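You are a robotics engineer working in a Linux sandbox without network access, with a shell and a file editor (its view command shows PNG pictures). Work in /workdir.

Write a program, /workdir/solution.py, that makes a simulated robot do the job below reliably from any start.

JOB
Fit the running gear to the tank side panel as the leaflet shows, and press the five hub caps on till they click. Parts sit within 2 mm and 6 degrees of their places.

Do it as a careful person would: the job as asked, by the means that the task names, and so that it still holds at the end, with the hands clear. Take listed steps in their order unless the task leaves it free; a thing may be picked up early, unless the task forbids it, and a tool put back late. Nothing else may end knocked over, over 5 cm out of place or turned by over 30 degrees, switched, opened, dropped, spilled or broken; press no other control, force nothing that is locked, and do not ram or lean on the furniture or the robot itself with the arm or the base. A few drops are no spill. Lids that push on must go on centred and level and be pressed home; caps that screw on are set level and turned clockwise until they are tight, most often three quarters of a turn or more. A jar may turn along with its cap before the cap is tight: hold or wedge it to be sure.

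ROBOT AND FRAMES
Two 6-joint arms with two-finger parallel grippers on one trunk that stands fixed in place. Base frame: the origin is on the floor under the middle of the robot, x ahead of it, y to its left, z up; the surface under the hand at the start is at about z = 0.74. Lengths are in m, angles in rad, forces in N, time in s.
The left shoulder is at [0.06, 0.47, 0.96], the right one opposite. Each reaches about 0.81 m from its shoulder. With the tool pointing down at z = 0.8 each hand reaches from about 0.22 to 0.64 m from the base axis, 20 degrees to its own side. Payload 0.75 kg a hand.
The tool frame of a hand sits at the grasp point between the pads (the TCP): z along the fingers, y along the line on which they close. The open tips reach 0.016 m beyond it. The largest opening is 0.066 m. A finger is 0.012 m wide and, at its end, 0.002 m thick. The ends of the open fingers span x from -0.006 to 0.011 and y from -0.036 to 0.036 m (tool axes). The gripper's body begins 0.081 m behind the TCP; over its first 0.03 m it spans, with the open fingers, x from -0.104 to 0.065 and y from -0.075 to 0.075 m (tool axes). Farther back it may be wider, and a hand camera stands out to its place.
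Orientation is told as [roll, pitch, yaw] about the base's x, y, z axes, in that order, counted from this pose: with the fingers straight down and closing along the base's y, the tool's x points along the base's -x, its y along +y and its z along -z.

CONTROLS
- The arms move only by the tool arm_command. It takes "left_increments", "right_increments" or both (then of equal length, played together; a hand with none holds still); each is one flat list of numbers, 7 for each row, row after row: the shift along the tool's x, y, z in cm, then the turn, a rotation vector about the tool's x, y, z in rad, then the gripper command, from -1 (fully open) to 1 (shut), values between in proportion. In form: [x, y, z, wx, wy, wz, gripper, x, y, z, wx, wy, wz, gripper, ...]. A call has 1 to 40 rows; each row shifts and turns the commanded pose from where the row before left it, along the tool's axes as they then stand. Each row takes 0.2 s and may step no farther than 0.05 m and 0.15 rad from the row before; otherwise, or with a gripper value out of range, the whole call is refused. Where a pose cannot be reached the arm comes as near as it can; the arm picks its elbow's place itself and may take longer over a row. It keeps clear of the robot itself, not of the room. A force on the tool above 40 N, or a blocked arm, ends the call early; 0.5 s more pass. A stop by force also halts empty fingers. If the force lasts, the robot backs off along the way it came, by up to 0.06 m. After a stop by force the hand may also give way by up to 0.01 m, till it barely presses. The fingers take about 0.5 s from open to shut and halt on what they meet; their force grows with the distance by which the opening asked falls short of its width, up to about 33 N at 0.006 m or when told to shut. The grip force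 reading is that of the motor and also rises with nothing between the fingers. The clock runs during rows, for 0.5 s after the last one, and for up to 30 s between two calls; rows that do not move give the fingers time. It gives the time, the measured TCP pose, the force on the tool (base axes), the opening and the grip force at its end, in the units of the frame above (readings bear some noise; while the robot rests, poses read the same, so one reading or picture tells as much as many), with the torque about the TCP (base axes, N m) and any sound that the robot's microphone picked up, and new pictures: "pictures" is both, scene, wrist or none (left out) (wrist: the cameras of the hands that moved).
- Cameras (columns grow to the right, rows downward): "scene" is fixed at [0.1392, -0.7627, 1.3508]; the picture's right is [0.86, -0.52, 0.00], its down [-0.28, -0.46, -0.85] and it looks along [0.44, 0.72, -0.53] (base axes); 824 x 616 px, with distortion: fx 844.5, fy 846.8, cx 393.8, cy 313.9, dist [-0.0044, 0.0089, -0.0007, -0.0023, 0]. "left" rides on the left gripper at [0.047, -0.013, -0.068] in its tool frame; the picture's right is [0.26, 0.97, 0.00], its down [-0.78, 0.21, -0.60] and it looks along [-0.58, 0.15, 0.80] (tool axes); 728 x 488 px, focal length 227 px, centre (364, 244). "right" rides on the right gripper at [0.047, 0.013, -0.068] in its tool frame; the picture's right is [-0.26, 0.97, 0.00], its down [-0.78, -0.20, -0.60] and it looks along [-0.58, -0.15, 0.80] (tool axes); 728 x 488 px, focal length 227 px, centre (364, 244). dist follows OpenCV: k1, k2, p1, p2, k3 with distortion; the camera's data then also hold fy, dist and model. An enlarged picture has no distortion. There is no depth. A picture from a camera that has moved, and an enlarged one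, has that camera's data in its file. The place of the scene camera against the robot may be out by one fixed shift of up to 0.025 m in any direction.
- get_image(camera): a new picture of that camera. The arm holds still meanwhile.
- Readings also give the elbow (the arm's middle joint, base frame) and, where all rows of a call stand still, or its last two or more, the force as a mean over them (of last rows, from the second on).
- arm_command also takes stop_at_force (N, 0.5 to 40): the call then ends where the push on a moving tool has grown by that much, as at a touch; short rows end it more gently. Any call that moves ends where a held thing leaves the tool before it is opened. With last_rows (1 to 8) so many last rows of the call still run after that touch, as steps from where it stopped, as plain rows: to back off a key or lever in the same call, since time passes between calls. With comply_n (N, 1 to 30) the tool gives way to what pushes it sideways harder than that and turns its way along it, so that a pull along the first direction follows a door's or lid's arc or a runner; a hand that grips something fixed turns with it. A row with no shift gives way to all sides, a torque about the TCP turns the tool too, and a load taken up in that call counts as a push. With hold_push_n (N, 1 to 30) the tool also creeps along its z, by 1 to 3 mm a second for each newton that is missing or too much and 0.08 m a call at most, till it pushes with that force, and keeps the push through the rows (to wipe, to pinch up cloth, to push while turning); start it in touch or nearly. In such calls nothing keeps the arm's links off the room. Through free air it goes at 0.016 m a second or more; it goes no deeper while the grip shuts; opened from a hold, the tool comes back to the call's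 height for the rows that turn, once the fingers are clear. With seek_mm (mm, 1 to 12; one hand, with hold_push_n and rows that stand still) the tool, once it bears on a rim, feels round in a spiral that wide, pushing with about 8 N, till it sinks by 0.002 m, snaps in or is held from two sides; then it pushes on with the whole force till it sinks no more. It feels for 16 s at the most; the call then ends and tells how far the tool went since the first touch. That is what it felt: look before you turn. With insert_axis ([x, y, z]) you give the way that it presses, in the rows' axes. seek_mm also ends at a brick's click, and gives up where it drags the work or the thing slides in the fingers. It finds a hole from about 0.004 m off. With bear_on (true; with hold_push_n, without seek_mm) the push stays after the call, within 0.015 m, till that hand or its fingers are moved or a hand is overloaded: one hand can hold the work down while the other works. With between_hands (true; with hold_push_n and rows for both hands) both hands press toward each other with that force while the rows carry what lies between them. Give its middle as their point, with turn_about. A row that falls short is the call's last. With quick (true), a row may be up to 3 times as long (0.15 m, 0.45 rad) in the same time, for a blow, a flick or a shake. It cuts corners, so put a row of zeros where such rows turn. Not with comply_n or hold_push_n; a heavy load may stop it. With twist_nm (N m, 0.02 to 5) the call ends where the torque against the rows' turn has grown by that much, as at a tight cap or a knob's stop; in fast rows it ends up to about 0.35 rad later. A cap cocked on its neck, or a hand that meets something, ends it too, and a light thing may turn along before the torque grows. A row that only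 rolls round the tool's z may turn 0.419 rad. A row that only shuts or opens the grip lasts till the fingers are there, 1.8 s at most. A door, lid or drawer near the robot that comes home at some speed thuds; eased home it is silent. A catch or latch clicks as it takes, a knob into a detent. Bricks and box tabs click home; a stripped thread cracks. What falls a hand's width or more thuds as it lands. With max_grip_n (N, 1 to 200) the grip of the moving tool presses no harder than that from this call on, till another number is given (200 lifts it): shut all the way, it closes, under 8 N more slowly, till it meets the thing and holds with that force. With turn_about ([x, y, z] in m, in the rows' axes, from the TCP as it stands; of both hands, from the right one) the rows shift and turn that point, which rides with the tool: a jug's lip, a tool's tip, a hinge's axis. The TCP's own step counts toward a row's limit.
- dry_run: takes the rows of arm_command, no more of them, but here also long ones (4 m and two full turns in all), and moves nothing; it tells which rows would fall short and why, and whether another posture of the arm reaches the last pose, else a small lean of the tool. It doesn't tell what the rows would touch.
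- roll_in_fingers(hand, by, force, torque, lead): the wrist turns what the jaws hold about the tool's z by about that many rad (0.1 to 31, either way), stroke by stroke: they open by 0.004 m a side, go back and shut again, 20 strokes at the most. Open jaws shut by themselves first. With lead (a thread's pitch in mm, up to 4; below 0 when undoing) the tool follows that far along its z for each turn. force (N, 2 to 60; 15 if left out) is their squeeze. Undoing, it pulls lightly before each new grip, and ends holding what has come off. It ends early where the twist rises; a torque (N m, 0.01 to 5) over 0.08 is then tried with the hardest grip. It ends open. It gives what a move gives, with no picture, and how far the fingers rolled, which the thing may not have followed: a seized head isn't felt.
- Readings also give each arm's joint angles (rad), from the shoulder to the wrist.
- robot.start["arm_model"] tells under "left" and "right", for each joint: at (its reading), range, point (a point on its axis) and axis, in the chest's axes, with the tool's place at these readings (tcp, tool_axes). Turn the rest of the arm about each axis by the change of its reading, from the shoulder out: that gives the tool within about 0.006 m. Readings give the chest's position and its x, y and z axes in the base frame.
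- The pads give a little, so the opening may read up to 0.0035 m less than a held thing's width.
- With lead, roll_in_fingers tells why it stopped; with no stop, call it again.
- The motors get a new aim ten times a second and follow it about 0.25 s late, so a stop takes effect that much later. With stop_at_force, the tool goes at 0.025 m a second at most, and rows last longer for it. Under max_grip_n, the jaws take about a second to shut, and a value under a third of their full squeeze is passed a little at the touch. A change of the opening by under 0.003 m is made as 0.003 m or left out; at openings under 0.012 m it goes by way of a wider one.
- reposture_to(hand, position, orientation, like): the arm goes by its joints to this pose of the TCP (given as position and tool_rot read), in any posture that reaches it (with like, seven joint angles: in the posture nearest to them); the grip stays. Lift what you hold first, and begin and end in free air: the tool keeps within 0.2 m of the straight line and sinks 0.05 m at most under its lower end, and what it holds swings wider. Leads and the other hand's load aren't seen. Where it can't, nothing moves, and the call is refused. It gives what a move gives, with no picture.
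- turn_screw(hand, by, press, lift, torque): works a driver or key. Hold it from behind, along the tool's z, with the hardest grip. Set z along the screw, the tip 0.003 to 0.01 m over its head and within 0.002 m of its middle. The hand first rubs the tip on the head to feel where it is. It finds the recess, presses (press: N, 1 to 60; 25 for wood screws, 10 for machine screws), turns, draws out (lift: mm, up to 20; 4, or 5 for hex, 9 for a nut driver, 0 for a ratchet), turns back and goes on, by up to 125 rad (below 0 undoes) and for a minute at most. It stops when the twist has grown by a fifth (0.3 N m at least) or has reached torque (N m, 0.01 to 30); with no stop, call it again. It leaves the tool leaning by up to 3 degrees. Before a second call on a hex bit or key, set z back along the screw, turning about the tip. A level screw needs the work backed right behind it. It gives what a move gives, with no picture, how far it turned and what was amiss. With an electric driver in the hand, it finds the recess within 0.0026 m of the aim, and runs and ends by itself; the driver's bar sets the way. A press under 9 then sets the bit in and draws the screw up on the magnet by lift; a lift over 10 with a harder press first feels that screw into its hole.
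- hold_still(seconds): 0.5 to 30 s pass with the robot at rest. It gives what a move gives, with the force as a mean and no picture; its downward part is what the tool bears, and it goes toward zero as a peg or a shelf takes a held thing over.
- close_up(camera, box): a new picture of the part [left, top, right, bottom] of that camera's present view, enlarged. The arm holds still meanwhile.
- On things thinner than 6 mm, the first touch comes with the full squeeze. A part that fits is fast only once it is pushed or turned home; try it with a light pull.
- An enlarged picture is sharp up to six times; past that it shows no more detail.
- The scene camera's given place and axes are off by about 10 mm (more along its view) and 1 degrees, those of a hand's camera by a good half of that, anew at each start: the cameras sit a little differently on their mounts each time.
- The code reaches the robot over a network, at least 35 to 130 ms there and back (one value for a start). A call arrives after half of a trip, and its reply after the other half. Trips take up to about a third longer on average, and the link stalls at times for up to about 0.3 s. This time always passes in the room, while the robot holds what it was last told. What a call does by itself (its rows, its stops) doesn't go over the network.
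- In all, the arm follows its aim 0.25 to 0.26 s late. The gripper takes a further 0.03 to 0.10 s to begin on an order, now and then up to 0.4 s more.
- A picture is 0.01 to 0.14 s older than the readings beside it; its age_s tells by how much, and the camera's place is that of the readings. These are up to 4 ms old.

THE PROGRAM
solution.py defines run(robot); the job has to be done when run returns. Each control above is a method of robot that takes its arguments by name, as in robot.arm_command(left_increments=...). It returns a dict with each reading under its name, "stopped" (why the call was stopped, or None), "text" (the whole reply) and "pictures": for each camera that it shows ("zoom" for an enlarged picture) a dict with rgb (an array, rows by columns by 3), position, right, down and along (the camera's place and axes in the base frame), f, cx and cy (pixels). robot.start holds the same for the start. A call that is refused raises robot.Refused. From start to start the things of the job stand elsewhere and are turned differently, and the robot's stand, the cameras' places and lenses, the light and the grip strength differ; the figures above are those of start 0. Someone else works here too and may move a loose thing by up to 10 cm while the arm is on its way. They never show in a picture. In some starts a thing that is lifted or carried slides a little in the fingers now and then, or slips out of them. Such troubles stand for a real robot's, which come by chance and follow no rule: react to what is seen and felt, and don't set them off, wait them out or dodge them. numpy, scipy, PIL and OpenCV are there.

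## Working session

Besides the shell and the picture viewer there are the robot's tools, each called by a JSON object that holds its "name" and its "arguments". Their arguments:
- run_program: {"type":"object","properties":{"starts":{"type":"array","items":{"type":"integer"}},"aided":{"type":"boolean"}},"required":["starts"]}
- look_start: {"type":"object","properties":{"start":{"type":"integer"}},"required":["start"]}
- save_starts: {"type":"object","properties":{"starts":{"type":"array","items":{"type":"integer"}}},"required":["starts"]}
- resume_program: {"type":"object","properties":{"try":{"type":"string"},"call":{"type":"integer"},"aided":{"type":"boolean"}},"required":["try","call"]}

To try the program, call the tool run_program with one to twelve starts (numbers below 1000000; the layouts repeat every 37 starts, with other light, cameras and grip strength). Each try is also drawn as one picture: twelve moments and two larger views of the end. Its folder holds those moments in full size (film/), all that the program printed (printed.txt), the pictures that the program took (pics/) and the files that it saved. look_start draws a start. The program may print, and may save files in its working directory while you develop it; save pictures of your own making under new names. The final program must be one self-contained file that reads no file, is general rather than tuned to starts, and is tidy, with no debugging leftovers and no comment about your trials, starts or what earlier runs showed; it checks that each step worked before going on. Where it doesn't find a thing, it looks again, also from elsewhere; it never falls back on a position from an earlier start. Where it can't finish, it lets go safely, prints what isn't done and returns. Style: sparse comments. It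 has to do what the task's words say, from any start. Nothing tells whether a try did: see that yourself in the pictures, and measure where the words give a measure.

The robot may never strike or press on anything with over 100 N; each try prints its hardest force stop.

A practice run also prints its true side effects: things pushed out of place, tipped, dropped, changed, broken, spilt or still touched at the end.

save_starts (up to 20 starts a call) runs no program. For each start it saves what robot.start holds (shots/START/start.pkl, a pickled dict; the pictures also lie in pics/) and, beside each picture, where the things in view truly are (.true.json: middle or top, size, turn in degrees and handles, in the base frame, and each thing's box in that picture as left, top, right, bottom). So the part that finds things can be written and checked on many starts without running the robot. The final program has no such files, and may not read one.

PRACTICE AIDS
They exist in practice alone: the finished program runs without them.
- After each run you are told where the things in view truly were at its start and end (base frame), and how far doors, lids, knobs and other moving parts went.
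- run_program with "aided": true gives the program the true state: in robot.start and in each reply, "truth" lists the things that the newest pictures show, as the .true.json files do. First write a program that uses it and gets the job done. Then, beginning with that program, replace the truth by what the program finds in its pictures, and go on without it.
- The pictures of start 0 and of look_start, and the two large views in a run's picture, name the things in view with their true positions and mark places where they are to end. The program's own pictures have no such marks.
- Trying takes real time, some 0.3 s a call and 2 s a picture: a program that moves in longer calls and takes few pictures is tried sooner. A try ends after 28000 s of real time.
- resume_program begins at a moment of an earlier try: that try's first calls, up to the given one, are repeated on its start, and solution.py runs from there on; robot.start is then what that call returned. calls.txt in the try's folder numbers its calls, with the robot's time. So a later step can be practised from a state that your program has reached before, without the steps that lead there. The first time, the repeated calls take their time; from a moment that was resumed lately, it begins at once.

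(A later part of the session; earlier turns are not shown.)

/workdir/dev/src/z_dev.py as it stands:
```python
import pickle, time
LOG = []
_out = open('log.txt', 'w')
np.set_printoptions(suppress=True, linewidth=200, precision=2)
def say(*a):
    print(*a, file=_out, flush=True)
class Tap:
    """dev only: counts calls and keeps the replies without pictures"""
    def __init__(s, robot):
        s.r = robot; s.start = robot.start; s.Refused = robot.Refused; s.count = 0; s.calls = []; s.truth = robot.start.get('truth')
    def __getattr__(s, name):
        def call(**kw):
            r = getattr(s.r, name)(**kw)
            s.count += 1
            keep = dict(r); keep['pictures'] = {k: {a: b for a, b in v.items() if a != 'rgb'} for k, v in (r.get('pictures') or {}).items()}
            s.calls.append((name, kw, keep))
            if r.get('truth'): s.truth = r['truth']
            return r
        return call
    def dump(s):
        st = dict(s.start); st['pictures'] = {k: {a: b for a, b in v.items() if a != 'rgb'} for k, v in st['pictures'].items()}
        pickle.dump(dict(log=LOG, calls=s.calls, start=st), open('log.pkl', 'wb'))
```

View /tmp/m.png

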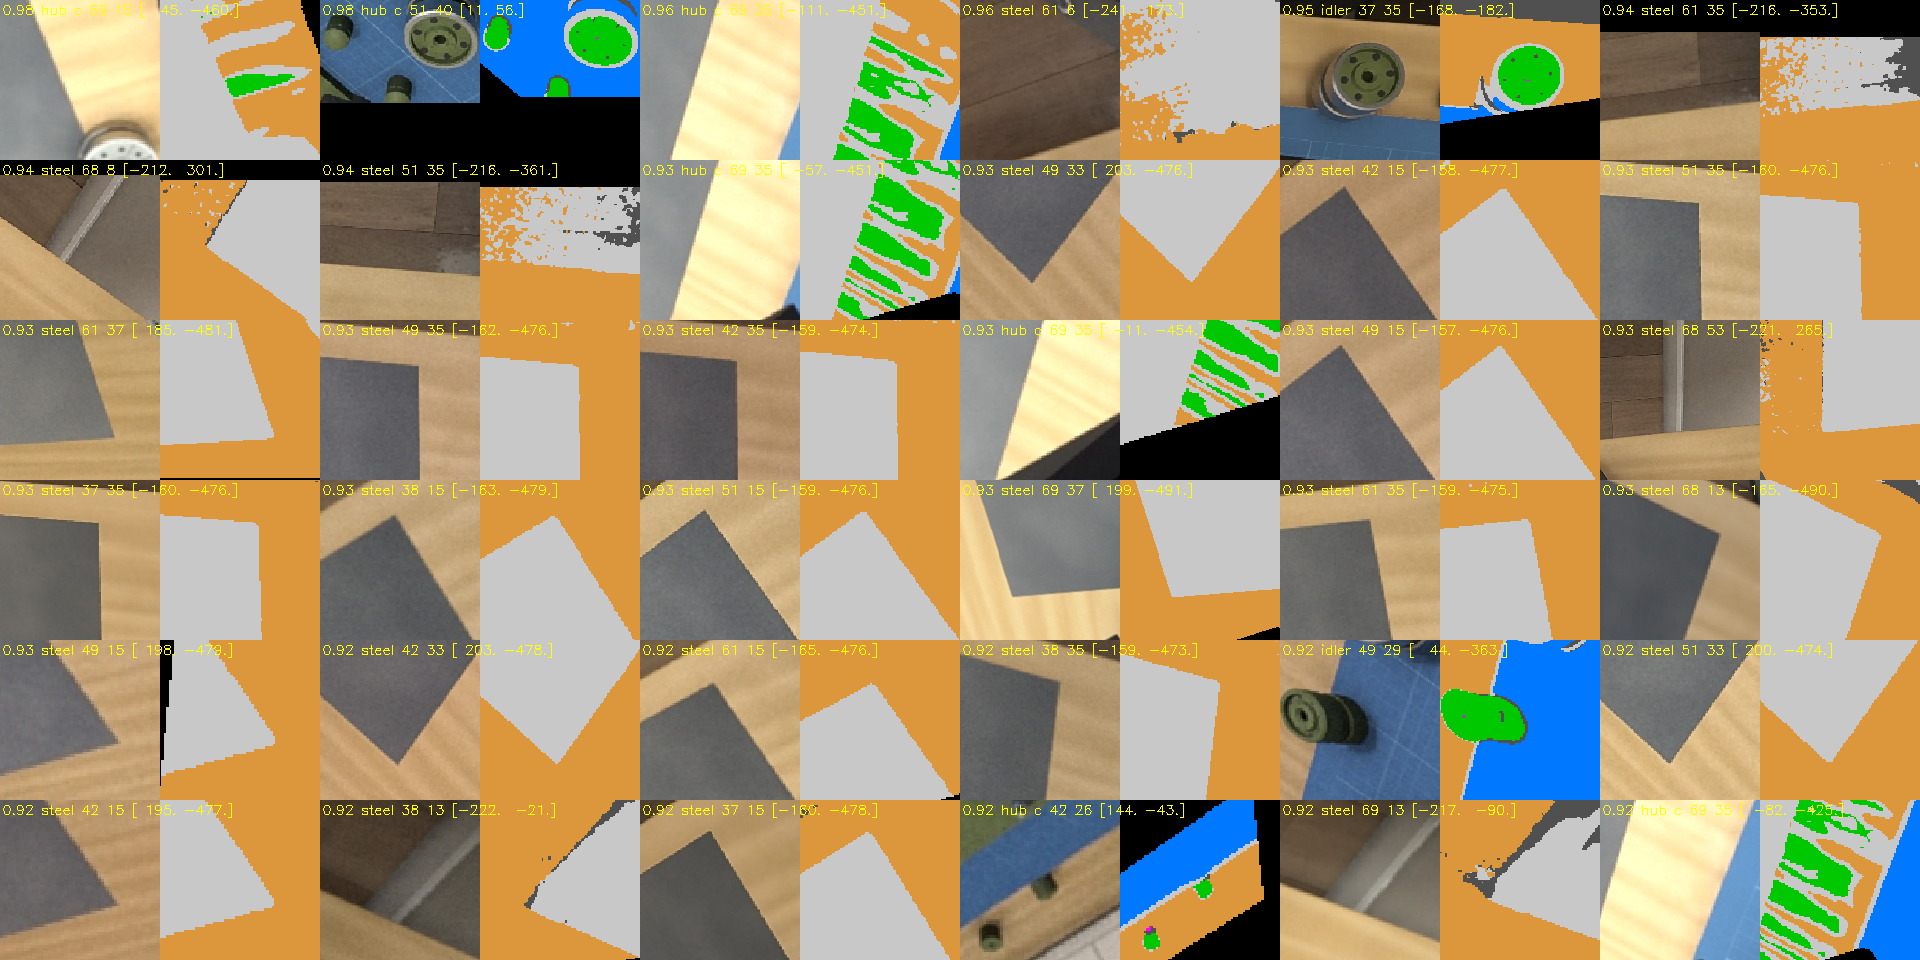

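```bash
cd /workdir/dev; cat build.sh; wc -l src/*; cat src/a_core.py src/b_grid.py
```

```text
#!/bin/bash
# dev build: build.sh main.py  (keeps #D lines);  final build: build.sh final
cd /workdir/dev/src
if [ "$1" = final ]; then cat [a-h]_*.py | grep -v '#D$' > /workdir/solution.py
else cat [a-h]_*.py z_dev.py "$@" > /workdir/solution.py; fi
  141 src/a_core.py
  167 src/b_grid.py
  206 src/c_shapes.py
  128 src/d_find.py
  197 src/e_arm.py
  205 src/f_bench.py
  127 src/g_hands.py
   34 src/x_test1.py
   50 src/x_test2.py
   56 src/x_test3.py
   22 src/z_dev.py
 1333 total
"""Fits the running gear to the tank side panel and presses the hub caps on.

Everything is reckoned in the frame of the cutting mat, whose grid tells the hand cameras where they are.
"""
import itertools

import cv2
import numpy as np
from scipy import ndimage
from scipy.spatial.transform import Rotation

MM = 1e-3
UP = np.array([0.0, 0.0, 1.0])
TABLE_HEIGHT = 0.74
BOARD_THICKNESS = 0.008
BOARD_HALF = np.array([0.15, 0.40])
MAJOR, MINOR = 0.05, 0.01


class Setback(Exception):
    """A step did not work out; it may be tried again."""


# ---------------------------------------------------------------- geometry

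def norm(v):
    return np.linalg.norm(v, axis=-1)


def unit(v):
    return v / np.maximum(norm(v), 1e-12)[..., None]


def expm(v):
    return Rotation.from_rotvec(v).as_matrix()


def logm(R):
    return Rotation.from_matrix(R).as_rotvec()


def orthonormal(columns):
    u, _, vt = np.linalg.svd(np.array(columns, float).T)
    return u @ vt


def pose(R=np.eye(3), p=(0, 0, 0)):
    T = np.zeros(np.broadcast_shapes(np.shape(R)[:-2], np.shape(p)[:-1]) + (4, 4))
    T[..., :3, :3], T[..., :3, 3], T[..., 3, 3] = R, p, 1
    return T


def turn(axis, angle):
    """Pose turned about the x, y or z axis (0, 1, 2)."""
    i, j = (axis + 1) % 3, (axis + 2) % 3
    T = np.tile(np.eye(4), np.shape(angle) + (1, 1))
    T[..., i, i] = T[..., j, j] = np.cos(angle)
    T[..., j, i] = np.sin(angle)
    T[..., i, j] = -T[..., j, i]
    return T


def apply(T, points):
    return points @ np.swapaxes(T[..., :3, :3], -1, -2) + (T[..., None, :3, 3] if T.ndim > 2 else T[:3, 3])


def shifted(T, by):
    return pose(p=by) @ T


def difference(A, B):
    """Shift and turn that lead from pose A to pose B."""
    return np.concatenate([B[..., :3, 3] - A[..., :3, 3], logm(B[..., :3, :3] @ np.swapaxes(A[..., :3, :3], -1, -2))], -1)


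def swing(a, b):
    """Smallest rotation that takes direction a to direction b."""
    across = np.cross(a, b)
    return expm(unit(across + [1e-12, 0, 0]) * np.arctan2(norm(across), a @ b))


def angle_between(a, b):
    return np.arccos(np.clip((a * b).sum(-1), -1, 1))


def leaning(azimuth, lean):
    """Tool pointing down, its fingers leaning out toward the azimuth."""
    return turn(2, azimuth) @ turn(1, np.pi - np.asarray(lean))


class Chain:
    """Waist, shoulder, elbow and a spherical wrist; all angles are zero with the arm straight up."""
    USED = [0, 1, 3, 4, 5, 6]
    AXES = [2, 1, 1, 2, 1, 2]

    def __init__(self, model, chest):
        points = np.array(model['point'])[self.USED] + chest
        tcp = pose(orthonormal(model['tool_axes']), np.array(model['tcp']) + chest)
        self.shoulder = points[1]
        self.links = norm(np.diff([points[1], points[2], points[4], tcp[:3, 3]], axis=0))
        home = self.solve(tcp)
        self.sign = np.sign((self.joints(home)[2] * np.array(model['axis'])[self.USED]).sum(1))
        self.zero = home - self.sign * np.array(model['at'])[self.USED]

    def from_readings(self, angles):
        return self.zero + self.sign * np.array(angles)[self.USED]

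    def joints(self, q):
        """Tool pose, and each joint's place and axis."""
        upper, fore, hand = self.links
        T, places, axes = pose(p=self.shoulder), [], []
        for j, (axis, link) in enumerate(zip(self.AXES, (0, upper, fore, 0, 0, hand))):
            T = T @ turn(axis, q[..., j])
            places.append(T[..., :3, 3])
            axes.append(T[..., :3, axis])
            T = T @ pose(p=(0, 0, link))
        return T, np.stack(places, -2), np.stack(axes, -2)

    def tool(self, q):
        return self.joints(q)[0]

    def solve(self, T):
        upper, fore, hand = self.links
        w = T[..., :3, 3] - hand * T[..., :3, 2] - self.shoulder
        waist = np.arctan2(w[..., 1], w[..., 0])
        elbow = np.arccos(np.clip(((w * w).sum(-1) - upper ** 2 - fore ** 2) / (2 * upper * fore), -1, 1))
        lift = np.arctan2(norm(w[..., :2]), w[..., 2]) - np.arctan2(fore * np.sin(elbow), upper + fore * np.cos(elbow))
        M = turn(1, -lift - elbow) @ turn(2, -waist) @ T
        return np.stack([waist, lift, elbow, np.arctan2(M[..., 1, 2], M[..., 0, 2]),
                         np.arccos(np.clip(M[..., 2, 2], -1, 1)), np.arctan2(M[..., 2, 1], -M[..., 2, 0])], -1)

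    def torques(self, q, point, force):
        _, places, axes = self.joints(q)
        return (np.cross(point[..., None, :] - places, force) * axes).sum(-1)

    def load(self, q):
        """How much of the arm's own weight bears on each joint."""
        T, places, _ = self.joints(q)
        ends = [places[..., 1, :], places[..., 2, :], places[..., 4, :], T[..., :3, 3]]
        return sum(self.torques(q, (a + b) / 2, -UP) * (np.arange(6) < count)
                   for a, b, count in zip(ends, ends[1:], (2, 3, 6)))


# ---------------------------------------------------------------- cameras and the mat's grid

class View:
    """A picture with the pose of its camera."""

    def __init__(self, picture, T):
        self.rgb, self.f, self.T = picture['rgb'], picture['f'], T
        self.centre = np.array([picture['cx'], picture['cy']]) - 0.5
        self.size = np.array(self.rgb.shape[1::-1])
        self.fixed = False
        self.hidden = np.pad(np.zeros(self.size[::-1] - 8, np.uint8), 4, constant_values=255)
        self.smooth = cv2.GaussianBlur(self.rgb.astype(np.float32), (0, 0), 0.8)
        self.blurred = {}

    @property
    def eye(self):
        return self.T[:3, 3]

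    def depth(self, points):
        return (points - self.eye) @ self.T[:3, 2]

    def pixels(self, points):
        q = (points - self.eye) @ self.T[:3, :3]
        return q[..., :2] / np.maximum(q[..., 2:], 1e-4) * self.f + self.centre

    def rays(self, uv):
        return np.concatenate([(uv - self.centre) / self.f, np.ones(uv.shape[:-1] + (1,))], -1)

    def shows(self, uv):
        return sample(self.hidden, uv, 255) == 0

    def tones(self, sigma):
        if sigma not in self.blurred:
            self.blurred[sigma] = np.log(cv2.GaussianBlur(self.rgb.astype(np.float32), (0, 0), sigma) + 20)
        return self.blurred[sigma]


def sample(image, uv, outside=0):
    flat = np.clip(uv, -1e4, 1e4).astype(np.float32).reshape(-1, uv.shape[-2], 2)
    values = cv2.remap(image, flat, None, cv2.INTER_LINEAR, borderValue=(outside,) * 4)
    return values.reshape(uv.shape[:-1] + image.shape[2:])


def blue_mask(rgb):
    r, g, b = cv2.split(cv2.GaussianBlur(rgb, (0, 0), 1.2).astype(np.float32))
    return (b > 1.25 * r + 6) & (b > 1.08 * g) & (g > 1.12 * r) & (b > 45)


def grid_marks(view):
    """Points on the mat's light lines: their rays, the planes through their lines, and their strengths."""
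    mat = cv2.morphologyEx(blue_mask(view.rgb).astype(np.uint8), cv2.MORPH_CLOSE, np.ones((3, 3), np.uint8))
    mat = cv2.erode(mat, np.ones((9, 9), np.uint8), borderValue=0) > 0
    grey = np.log(view.rgb.astype(np.float32) @ np.float32([0.5, 0.4, 0.1]) + 8)
    gx, gy, xx, xy, yy = (ndimage.gaussian_filter(grey, 1.2, order=order)
                          for order in ((0, 1), (1, 0), (0, 2), (1, 1), (2, 0)))
    power = np.maximum(np.hypot((xx - yy) / 2, xy) - (xx + yy) / 2, 0) * mat
    angle = np.arctan2(cv2.GaussianBlur(-2 * power * xy, (0, 0), 3), cv2.GaussianBlur(power * (yy - xx), (0, 0), 3)) / 2
    nx, ny = np.cos(angle), np.sin(angle)
    bend = -(xx * nx * nx + 2 * xy * nx * ny + yy * ny * ny)
    offset = (gx * nx + gy * ny) / np.maximum(bend, 1e-6)
    y, x = np.nonzero(mat & (bend > 0.003) & (np.abs(offset) * np.maximum(np.abs(nx), np.abs(ny)) <= 0.55))
    if len(x) < 150:
        return None
    best = np.argsort(-bend[y, x])[:7000]
    at = y[best], x[best]
    rays = view.rays(np.c_[at[1] + nx[at] * offset[at], at[0] + ny[at] * offset[at]])
    planes = unit(np.cross(rays, np.c_[-ny[at], nx[at], 0 * nx[at]]))
    return rays, planes, np.minimum(bend[at] / np.percentile(bend[at], 90), 1.3)


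def sort_marks(marks, R):
    """Keeps the marks that run along a grid direction and tells the axis that each lies across."""
    rays, planes, strength = marks
    tilt = np.abs(planes @ R.T)[:, :2]
    good = (tilt.min(1) < 0.12) & (unit(rays) @ R[2] < -0.2)
    return rays[good], tilt.argmax(1)[good], strength[good]


def level_on_grid(marks, R):
    _, planes, strength = marks
    for scale in (0.15, 0.1, 0.07, 0.05, 0.04, 0.03, 0.03, 0.02, 0.02):
        normals = planes @ R.T
        along = np.eye(3)[np.abs(normals[:, :2]).argmin(1)]
        error, J = (normals * along).sum(1), np.cross(normals, along)
        JW = J.T * (strength / (1 + (error / scale) ** 2)) ** 2
        R = expm(-np.linalg.solve(JW @ J + 1e-3 * np.eye(3), JW @ error)) @ R
    return R


def place_on_grid(marks, R, guess):
    """The camera's place that suits the grid's spacing and lies nearest to the guess."""
    rays, across, strength = sort_marks(marks, R)
    d = rays @ R.T
    slope = d[np.arange(len(d)), across] / -d[:, 2]
    weight = strength ** 2 / (1 + (norm(d[:, :2]) / d[:, 2] / 2) ** 4)
    step = MAJOR / 100
    comb = sum(share * np.exp(-0.5 * (off_line(np.arange(100) * step, period) / max(0.8 * MM, 0.006 * guess[2])) ** 2)
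               for period, share in ((MAJOR, 1), (MINOR, 0.3)))
    comb = np.conj(np.fft.rfft(comb - comb.mean()))
    best = (-np.inf, guess)
    for height in np.arange(max(guess[2] - 0.03, 0.015), guess[2] + 0.03, 0.003 * guess[2]):
        score, place = 0, np.r_[guess[:2], height]
        for axis in (0, 1):
            mine = across == axis
            counts = np.bincount(np.rint((guess[axis] + height * slope[mine]) / step).astype(int) % 100, weight[mine], 100)
            match = np.fft.irfft(np.fft.rfft(counts) * comb, 100)
            score += match.max() / np.sqrt(counts.sum() + 1e-9)
            place[axis] -= off_line(match.argmax() * step, MAJOR)
        best = max(best, (score, place), key=lambda pair: pair[0])
    return best[1]


def off_line(x, period):
    return (x + period / 2) % period - period / 2


def fit_grid(marks, f, guess):
    """Refines a camera pose. Gives None unless the marks then lie on the grid, the strongest on its major lines."""
    rays, across, strength = sort_marks(marks, guess[:3, :3])
    if min((across == 0).sum(), (across == 1).sum()) < 40:
        return None
    rows, T = np.arange(len(rays)), guess
    prior = np.diag(np.repeat([0.05 / MM, 10.0], 3) ** 2)
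    for period, scale in [(MAJOR, s) for s in (6, 4, 3, 2, 1.5, 1)] + [(MINOR, s) for s in (1, 0.7, 0.5, 0.4, 0.4)]:
        d = rays @ T[:3, :3].T
        reach = -T[2, 3] / d[:, 2]
        G = np.eye(3)[across]
        G[:, 2] = -d[rows, across] / d[:, 2]
        pixel = norm((G @ T[:3, :3])[:, :2]) * reach / f
        error = off_line((T[:3, 3] + d * reach[:, None])[rows, across], period) / pixel
        J = np.c_[G, np.cross(d, G) * reach[:, None]] / pixel[:, None]
        JW = J.T * (strength ** (2 if period == MAJOR else 1) / (1 + (error / scale) ** 2) ** 2 * (period / pixel > 4 * scale))
        step = -np.linalg.solve(JW @ J + prior, JW @ error + prior @ difference(guess, T))
        T = pose(expm(step[3:]) @ T[:3, :3], T[:3, 3] + step[:3])
    near = np.abs(error) < 0.8
    line = np.rint((T[:3, 3] + d * reach[:, None])[rows, across] / MINOR) % 5
    for axis in (0, 1):
        mine = across == axis
        weights = [strength[mine & near & (line == i)] for i in range(5)]
        if np.argmax([w.sum() / (len(w) + 10) for w in weights]) or np.average(near[mine], weights=strength[mine] ** 2) < 0.85:
            return None
    return T


def localise(view, doubt):
    """Corrects the view's pose by the grid; the doubt is how far off its place may be."""
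    marks, guess = grid_marks(view), view.T
    if marks is None:
        return

    def starts():
        yield guess
        yield pose(guess[:3, :3], place_on_grid(marks, guess[:3, :3], guess[:3, 3]))
        for nudge in [(0, 0, 0), (0, 0, 0.12), (0, 0, -0.12), *itertools.product((0.08, -0.08), (0.08, -0.08), (0,))]:
            R = level_on_grid(marks, expm(nudge) @ guess[:3, :3])
            yield pose(R, place_on_grid(marks, R, guess[:3, 3]))

    for start in starts():
        T = fit_grid(marks, view.f, start)
        if T is None:
            continue
        T[:2, 3] = guess[:2, 3] + off_line(T[:2, 3] - guess[:2, 3], MAJOR)
        if norm(T[:3, 3] - guess[:3, 3]) < doubt and norm(difference(guess, T)[3:]) < 6 * doubt:
            view.T, view.fixed = T, True
            return
```

```bash
cd /workdir/dev; cat src/c_shapes.py src/d_find.py
```

```text
# ---------------------------------------------------------------- shapes, and fitting them to edges in pictures

class Round:
    """A body of revolution, in mm.

    Each ring is (radius, height, slopes of the two faces that meet there, weight). A wall is given by the radius and
    height at its two ends. Walls, and rings of negative weight, show only where they form the silhouette.
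    """

    def __init__(self, name, radius, height, rings, walls):
        self.name, self.radius, self.height = name, radius * MM, height * MM
        samples = []
        for r, z, low, high, weight in rings:
            count = 48 if r > 5 else 24
            samples += [(r * MM, z * MM, np.radians(low), np.radians(high), (i + 0.5) * 2 * np.pi / count, 0, weight)
                        for i in range(count)]
        for (r0, z0, r1, z1), side in itertools.product(walls, (1, -1)):
            slope = np.arctan2(r0 - r1, z1 - z0)
            count = 2 * int(np.clip(np.hypot(r1 - r0, z1 - z0) / 2, 2, 8))
            samples += [(r * MM, z * MM, slope, slope, 0, side, 1) for r, z in np.linspace((r0, z0), (r1, z1), count + 2)[1:-1]]
        *self.samples, weights = np.array(samples).T
        self.weights, self.crease = np.abs(weights), weights > 0

    def outline(self, foot, axis, eye):
        """Edge points, their directions and whether they show, for many poses at once."""
        r, z, low, high, angle, side = self.samples
        rise = ((eye - foot) * axis).sum(1, keepdims=True)
        out = eye - foot - rise * axis + 1e-9
        far = norm(out)[:, None]
        axes = np.stack([out / far, np.cross(axis, out / far), axis], 1)
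        grazing = (r - np.tan(low * np.abs(side)) * (rise - z)) / far
        angle = np.where(side == 0, angle, side * np.arccos(np.clip(grazing, -1, 1)))
        cos, sin = np.cos(angle), np.sin(angle)
        lower, upper = (np.cos(s) * (far * cos - r) + np.sin(s) * (rise - z) > 0 for s in (low, high))
        points = foot[:, None] + np.stack([r * cos, r * sin, z + 0 * cos], -1) @ axes
        along = np.where((side == 0)[:, None], np.stack([-sin, cos, 0 * cos], -1),
                         np.stack([-np.sin(low) * cos, -np.sin(low) * sin, np.cos(low) + 0 * cos], -1)) @ axes
        return points, along, np.where(side == 0, (lower ^ upper) | (lower & self.crease), np.abs(grazing) < 0.9)


def wheel(name, radius, height, face, groove):
    rings = [(r, height, 90, 90, 1) for r in (4.5, 8.0, *face, radius - 0.75)]
    rings += [(radius, height - 0.8, 0, 45, 1), (radius, 0.8, 0, 0, 0.5)] + [(radius, z, 0, 0, 0.5) for z in groove]
    return Round(name, radius, height, rings, [(radius, 0.8, radius, groove[0]), (radius, groove[1], radius, height - 0.8)])


COVER = Round('final drive cover', 17, 10, [(4.5, 10, 90, 90, 1), (16.85, 9.85, 0, 90, 1), (17, 0.3, 0, 0, 1)], [(17, 0.3, 17, 9.7)])
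DRIVE = wheel('drive wheel', 20, 20, (16.0, 17.0), (7.4, 12.6))
IDLER = wheel('idler wheel', 15.5, 20, (12.5,), (7.4, 12.6))
RUBBER = wheel('rubber-tyred wheel', 26, 22, (20.5, 21.5), (8.2, 13.8))
STEEL = wheel('steel-rimmed wheel', 25, 22, (21.6, 22.7), (8.2, 13.8))
CAP = Round('hub cap', 8, 12.4,
            [(8, 9.4, 0, 44, 1), (6.1, 11.4, 44, 76, -1), (8, 6.6, 0, 0, 0.3), (7.9, 0.2, -90, 0, 1), (2.5, 0, -90, -90, 1)],
            [(8, 0.2, 8, 9.4), (8, 9.4, 6.1, 11.4), (6.1, 11.4, 2, 12.4)])
AXLE = Round('axle', 3, 37, [(3, 31.2, 0, 90, 1), (2, 36, 0, 45, 0.5), (1, 37, 45, 90, 1)], [(3, 10, 3, 31), (2, 32, 2, 36)])
DRIVE_PIN = Round('drive pin', 3, 34, [(2.8, 33.5, 0, 60, 1)], [(3, 6, 3, 33)])
IDLER_PIN = Round('idler pin', 3, 32, [(2.8, 31.5, 0, 60, 1), (8, 11, 0, 90, 0.5)], [(3, 12, 3, 31)])


class Part:
    def __init__(self, kind, foot, axis=UP):
        self.kind, self.foot, self.axis = kind, np.array(foot, float), np.array(axis, float)

    @property
    def middle(self):
        return self.foot + self.axis * self.kind.height / 2

    @property
    def tilt(self):
        return angle_between(self.axis, UP)

    @property
    def lowest(self):
        return self.middle[2] - self.kind.height / 2 * abs(self.axis[2]) - self.kind.radius * np.sin(self.tilt)

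    def moved(self, T):
        return Part(self.kind, apply(T, self.foot), T[:3, :3] @ self.axis)

    def raised(self, by):
        return Part(self.kind, self.foot + by * UP, self.axis)

    def become(self, other):
        self.kind, self.foot, self.axis = other.kind, other.foot, other.axis

    def rim(self):
        angle = np.arange(16) * np.pi / 8
        ring = self.foot + self.kind.radius * np.c_[np.cos(angle), np.sin(angle), 0 * angle] @ swing(UP, self.axis).T
        return np.r_[ring, ring + self.kind.height * self.axis]

    def distance(self, points):
        d = points - self.middle
        along = d @ self.axis
        return outside(np.sqrt(np.maximum((d * d).sum(-1) - along ** 2, 0)) - self.kind.radius,
                       np.abs(along) - self.kind.height / 2)


def outside(*gaps):
    """Distance from a solid, given how far a point lies beyond each of its faces."""
    gaps = np.array(gaps)
    return np.sqrt((np.maximum(gaps, 0) ** 2).sum(0)) + np.minimum(gaps.max(0), 0)


OPENING = 0.066
TIP = 0.016
# tool z, the finger's two sides in tool x, its thickness
FINGER = np.array([(16, -1.5, 8.5, 2), (-28, -17, 18, 22), (-46, -24, 34, 30), (-81, -22, 24, 30)]) * MM


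def finger_points(opening, side, levels):
    back, front, thick = (np.interp(-levels, -FINGER[:, 0], column) for column in FINGER.T[1:])
    return np.concatenate([np.c_[x, side * (opening / 2 + y), levels]
                           for x in (back, (back + front) / 2, front) for y in (0 * thick, thick)])


def hand_points(opening, camera):
    """Points on a hand, and the room that each should have."""
    levels = np.array([16, 10, 3, -5, -15, -26, -38, -50, -65]) * MM
    fingers = np.concatenate([finger_points(opening, side, levels) for side in (1, -1)])
    rail = list(itertools.product((-0.03, 0.03), np.linspace(-0.075, 0.075, 7), (-0.081,)))
    housing = [(x, y, z) for x, z in ((-0.118, -0.123), (-0.106, -0.097), (-0.085, -0.106), (-0.06, -0.117))
               for y in (-0.03, -0.01, 0.01, 0.03)]
    body = np.r_[rail, housing]
    points = np.r_[fingers, body, [camera + (0.009, 0, -0.013), (0, 0, -0.14), (0, 0, -0.2)]]
    return points, np.r_[0.5 * MM + 0.08 * (TIP - fingers[:, 2]), np.full(len(body), 8 * MM), 0.016, 0.05, 0.05]


def candidates(start, x):
    """Poses near a start: x holds shifts of the middle, and two tips of the axis."""
    axis = unit(start.axis + x[:, 3:] @ swing(UP, start.axis).T[:2])
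    return start.middle + x[:, :3] - axis * start.kind.height / 2, axis


def traced(view, kind, foot, axis):
    points, along, facing = kind.outline(foot, axis, view.eye)
    uv = view.pixels(points)
    return uv, unit(view.pixels(points + 1e-4 * along) - uv)[..., ::-1] * (1, -1), kind.weights * (facing & view.shows(uv))


def edge_score(views, kind, foot, axis, blur):
    total = 0
    for view in views:
        sigma = 2 ** (np.rint(2 * np.log2(max(blur * view.f / view.depth(foot[0]), 0.7))) / 2)
        uv, normal, weight = traced(view, kind, foot, axis)
        step = sample(view.tones(sigma), uv + sigma * normal) - sample(view.tones(sigma), uv - sigma * normal)
        step = norm((step * (weight > 0)[..., None]).reshape(len(foot), -1, 2, 3).mean(2))
        total = total + ((step / (step + 0.35) - 0.2) * weight.reshape(len(foot), -1, 2).mean(2)).sum(1)
    return total / kind.weights.sum()


def search(views, start, doubt, rng):
    """Finds the pose whose outline lies best on edges, narrowing a cloud of guesses."""
    mean, cover = np.zeros(5), np.diag(doubt ** 2)
    for blur in np.array([1.0, 1.0, 0.7, 0.7, 0.5, 0.5, 0.35, 0.35, 0.25]) * MM:
        x = np.r_[mean[None], mean + rng.standard_normal((149, 5)) @ np.linalg.cholesky(cover).T]
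        score = edge_score(views, start.kind, *candidates(start, x), blur) - 0.002 * ((x / doubt) ** 2).sum(1)
        best = x[np.argsort(-score)[:16]]
        mean, cover = best[:6].mean(0), 0.25 * cover + 1.1 * np.cov(best.T)
    return mean


def polish(views, start, doubt, x):
    """Pulls the outline onto the nearest edges; also tells what share of it has found one."""
    offsets = np.arange(-6, 6.1, 0.5)
    nudge = np.array([1e-5, 1e-5, 1e-5, 1e-3, 1e-3])
    for window in (2.5, 2.0, 1.5, 1.2, 1.0):
        A, b, found, seen = np.diag(doubt ** -2.0), -x / doubt ** 2, 0, 1e-9
        for view in views:
            uv, normal, weight = traced(view, start.kind, *candidates(start, x + np.r_[np.zeros((1, 5)), np.diag(nudge)]))
            n, weight = normal[0], weight[0]
            line = uv[0, :, None] + offsets[:, None] * n[:, None]
            colours = sum(sample(view.smooth, line + aside * n[:, None, ::-1] * (1, -1)) for aside in (-1.5, 0, 1.5)) / 3
            slope = norm(colours[:, 2:] - colours[:, :-2])
            rows = np.arange(len(slope))
            peaks = (slope[:, 1:-1] >= slope[:, :-2]) & (slope[:, 1:-1] > slope[:, 2:])
            i = 1 + np.argmax(peaks * np.sqrt(slope[:, 1:-1]) * np.exp(-0.5 * (offsets[2:-2] / window) ** 2), 1)
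            before, peak, after = slope[rows, i - 1], slope[rows, i], slope[rows, i + 1]
            error = offsets[i + 1] + 0.25 * (after - before) / np.maximum(2 * peak - before - after, 1e-3)
            firm = peak ** 2 / (peak ** 2 + 9) * peaks[rows, i - 1]
            J = (((uv[1:] - uv[0]) * n).sum(-1) / nudge[:, None]).T
            JW = J.T * (0.3 * weight * firm / (1 + (1.5 * error / window) ** 2) ** 2)
            A, b = A + JW @ J, b + JW @ error
            found, seen = found + (weight * firm * (np.abs(error) < 1.2)).sum(), seen + weight.sum()
        x = x + np.linalg.solve(A, b)
    return x, found / max(seen, 0.25 * start.kind.weights.sum())


def fit(views, starts, doubt, tries=2):
    """The best pose near any of the starts, and the share of its outline that the pictures bear out."""
    rng, results = np.random.default_rng(0), []
    for start in starts:
        for _ in range(tries):
            x, share = polish(views, start, doubt, search(views, start, doubt, rng))
            foot, axis = candidates(start, x[None])
            score = edge_score(views, start.kind, foot, axis, 0.2 * MM)[0] - 0.002 * ((x / doubt) ** 2).sum()
            results.append((score, Part(start.kind, foot[0], axis[0]), share))
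    return max(results, key=lambda result: result[0])[1:]


def hide(view, points, margin):
    uv = view.pixels(points[view.depth(points) > 0.004])
    if len(uv) > 2:
        hull = cv2.convexHull(np.clip(uv, -2e4, 2e4).astype(np.int32))
        cv2.fillConvexPoly(view.hidden, hull, 255)
        cv2.polylines(view.hidden, [hull], True, 255, max(1, int(2 * margin * view.f / 0.09)))


# ---------------------------------------------------------------- finding things by their colours

UNSEEN, BLUE, WOOD, GREEN, RED, GREY, DARK, OTHER = range(8)
CELL = 1.5 * MM
CHART = np.stack(np.meshgrid(np.arange(-0.24, 0.33, CELL), np.arange(-0.52, 0.52, CELL), (0.0,), indexing='ij'), -1)[:, :, 0]

# rings on each part's face: inner and outer radius in mm, their colours, the share that is expected to have them
MARKINGS = {
    RUBBER: [(6, 19, [GREEN], 0.9), (22.5, 25.5, [GREY, DARK], 0.7)],
    STEEL: [(6, 23, [GREY], 0.85), (32, 36, [BLUE, WOOD, GREEN], 0.6)],
    DRIVE: [(6, 14, [GREEN], 0.9), (17, 19.5, [GREY], 0.7), (25, 28, [BLUE, WOOD], 0.6)],
    COVER: [(6, 15, [RED], 0.9)],
    IDLER: [(6, 14, [GREEN], 0.95), (18.5, 22, [BLUE, WOOD], 0.6)],
    CAP: [(0, 6, [GREEN], 0.9), (12, 15, [BLUE, WOOD, GREY, DARK], 0.85)],
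}

# the side panel in its own frame, in mm: the plate's outline and the pins, from the drive end on
PLATE = np.array([(8, 189), (20.5, 177), (20.5, -177), (8, -189), (-20.5, -150), (-20.5, 165)]) * MM
PINS = [(DRIVE_PIN, 4.5, 168.7), *((AXLE, -19.5, y) for y in (116.4, 62.3, 8.2, -56.2, -112.4)), (IDLER_PIN, 4.5, -168.7)]
SWING_ARM = np.array([(-7, 1), (1, 7), (21, -17), (13, -25)]) * MM
LEAFLET_HALF = 0.21


def colours(view):
    """Sorts the pixels by colour, with the mat for a white card."""
    tone = np.log(view.smooth + 4)
    blue = blue_mask(view.rgb)
    red, green, blue = np.moveaxis(tone - (np.median(tone[blue], 0) if blue.sum() > 500 else (4.25, 4.62, 4.92)), -1, 0)
    warm, cool = red - green, blue - green
    rules = [(view.hidden > 0, UNSEEN), (cool < -1.05, OTHER), (warm > 0.85, RED), (cool > -0.17, BLUE),
             ((cool < -0.51) & (warm < 0.42), GREEN), ((cool < -0.51) & (warm > 0.45) & (green > -0.9), WOOD), (green < -0.35, DARK)]
    return np.select(*zip(*rules), GREY).astype(np.uint8)


def colours_at(view, labels, points, reach=0.42):
    uv = np.clip(view.pixels(points), -1e4, 1e4).astype(np.float32)
    sight = view.eye - points
    clear = (view.depth(points) > 0.02) & (norm(sight) < np.minimum(reach, 2.2 * sight[..., 2]))
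    return cv2.remap(labels, uv, None, cv2.INTER_NEAREST) * clear


def evidence(views, points, wanted, reach=0.42):
    """Between -1 and 1: whether the views show this colour at the points."""
    seen = np.array([colours_at(view, colours(view), points, reach) for view in views])
    return ((2 * (seen == wanted).sum(0) - (seen != UNSEEN).sum(0)) / ((seen != UNSEEN).sum(0) + 0.3)).astype(np.float32)


def find_board(views):
    """The middle of the board, which is a crossing of major grid lines, or None if that is not plain yet."""
    points = np.stack(np.meshgrid(np.arange(0.005, 1, 0.01), np.arange(-0.895, 0.9, 0.01), (0.0,), indexing='ij'), -1)[:, :, 0]
    squares = evidence(views, points, BLUE, 0.55).reshape(20, 5, 36, 5).mean((1, 3))
    scores = cv2.matchTemplate(squares, np.ones(np.rint(2 * BOARD_HALF / MAJOR).astype(int), np.float32), cv2.TM_CCORR)
    second, best = np.sort(scores.ravel())[-2:]
    corner = np.array(np.unravel_index(scores.argmax(), scores.shape)) * MAJOR - (0, 0.9)
    say('board', corner + BOARD_HALF, best, second)  #D
    return np.r_[corner + BOARD_HALF, 0] if best > 15 and best > second + 1.5 else None


def locate(chart, patches, angles):
    """Lays a pattern of weighted polygons over the chart; gives how well and in what pose it matches best."""
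    best = (-np.inf, None)
    for angle in angles:
        corners = [polygon @ turn(2, angle)[:2, :2].T / CELL for polygon, _ in patches]
        half = np.abs(np.concatenate(corners)).max(0).astype(int) + 1
        pattern = np.zeros(2 * half + 1, np.float32)
        for polygon, (_, weight) in zip(corners, patches):
            cv2.fillPoly(pattern, [np.rint(16 * (polygon + half)[:, ::-1]).astype(np.int32)], weight, shift=4)
        scores = cv2.filter2D(chart, -1, pattern / np.abs(pattern).sum(), borderType=cv2.BORDER_CONSTANT)
        if scores.max() > best[0]:
            best = scores.max(), shifted(turn(2, angle), CHART.reshape(-1, 3)[scores.argmax()]), angle
    return best


def rectangle(x0, x1, y):
    return np.array([(x0, -y), (x1, -y), (x1, y), (x0, y)])


def find_panel(views):
    chart = evidence(views, CHART + 0.004 * UP, GREEN)
    patches = [(rectangle(-0.035, 0.035, 0.2), -1), (PLATE, 1)]
    patches += [(SWING_ARM + np.array([x, y]) * MM, -1) for kind, x, y in PINS if kind is AXLE]
    angle = locate(chart, patches, np.radians(np.arange(0, 360, 3.0)))[2]
    score, frame, _ = locate(chart, patches, angle + np.radians(np.arange(-2, 2.1, 0.25)))
    say('panel', score, frame[:3, 3] * 1e3, np.degrees(_))  #D
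    return frame if score > 0.45 else None


def find_leaflet(views):
    """The middle of the leaflet's foot, with x pointing behind it."""
    chart = evidence(views, CHART - BOARD_THICKNESS * UP, GREY) * (CHART[..., 0] > BOARD_HALF[0] - 0.03).astype(np.float32)
    patches = [(rectangle(-0.015, 0.015, LEAFLET_HALF + 0.025), -1), (rectangle(0, 0.015, LEAFLET_HALF), 1)]
    score, frame, _ = locate(chart, patches, np.radians(np.arange(-30, 30.1, 1.5)))
    say('leaflet', score, frame[:3, 3] * 1e3, np.degrees(_))  #D
    return frame if score > 0.35 else None


def floor_at(point):
    return 0.0 if np.all(np.abs(point[:2]) < BOARD_HALF) else -BOARD_THICKNESS


def spot_parts(view, least):
    """The loose parts that a view seems to show, each with a score; all are taken to be upright."""
    labels, found = colours(view), []
    spread = norm(np.moveaxis(np.mgrid[-25:26, -25:26], 0, -1)) * CELL / MM
    for kind, rings in MARKINGS.items():
        face = CHART + (kind.height - 4 * MM) * UP
        chart, score = colours_at(view, labels, face), 1
        for i, (inner, outer, wanted, expected) in enumerate(rings):
            ring = np.float32((spread >= inner) & (spread <= outer))
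            shown, right = (cv2.filter2D(np.float32(mask), -1, ring / ring.sum()) for mask in (chart > 0, np.isin(chart, wanted)))
            share = right / np.maximum(shown, 0.6 if i else 0.9)
            score = score * np.minimum(share / expected, 0.9 + 0.1 * share)
        score = cv2.GaussianBlur(score, (0, 0), 1)
        for at in zip(*np.nonzero((score > least) & (score == ndimage.maximum_filter(score, 15)))):
            sight = face[at] - view.eye
            top = view.eye + sight * (floor_at(face[at]) + kind.height - 1 * MM - view.eye[2]) / sight[2]
            found.append((float(score[at]), Part(kind, np.r_[top[:2], floor_at(top)])))
    kept = []
    for score, part in sorted(found, key=lambda pair: -pair[0] - 8 * pair[1].kind.radius):
        if not any(overlap(part, other, 6 * MM) for _, other in kept):
            kept.append((score, part))
    return kept


def overlap(a, b, margin=0.0):
    return norm((a.middle - b.middle)[:2]) < max(a.kind.radius, b.kind.radius) + margin
```

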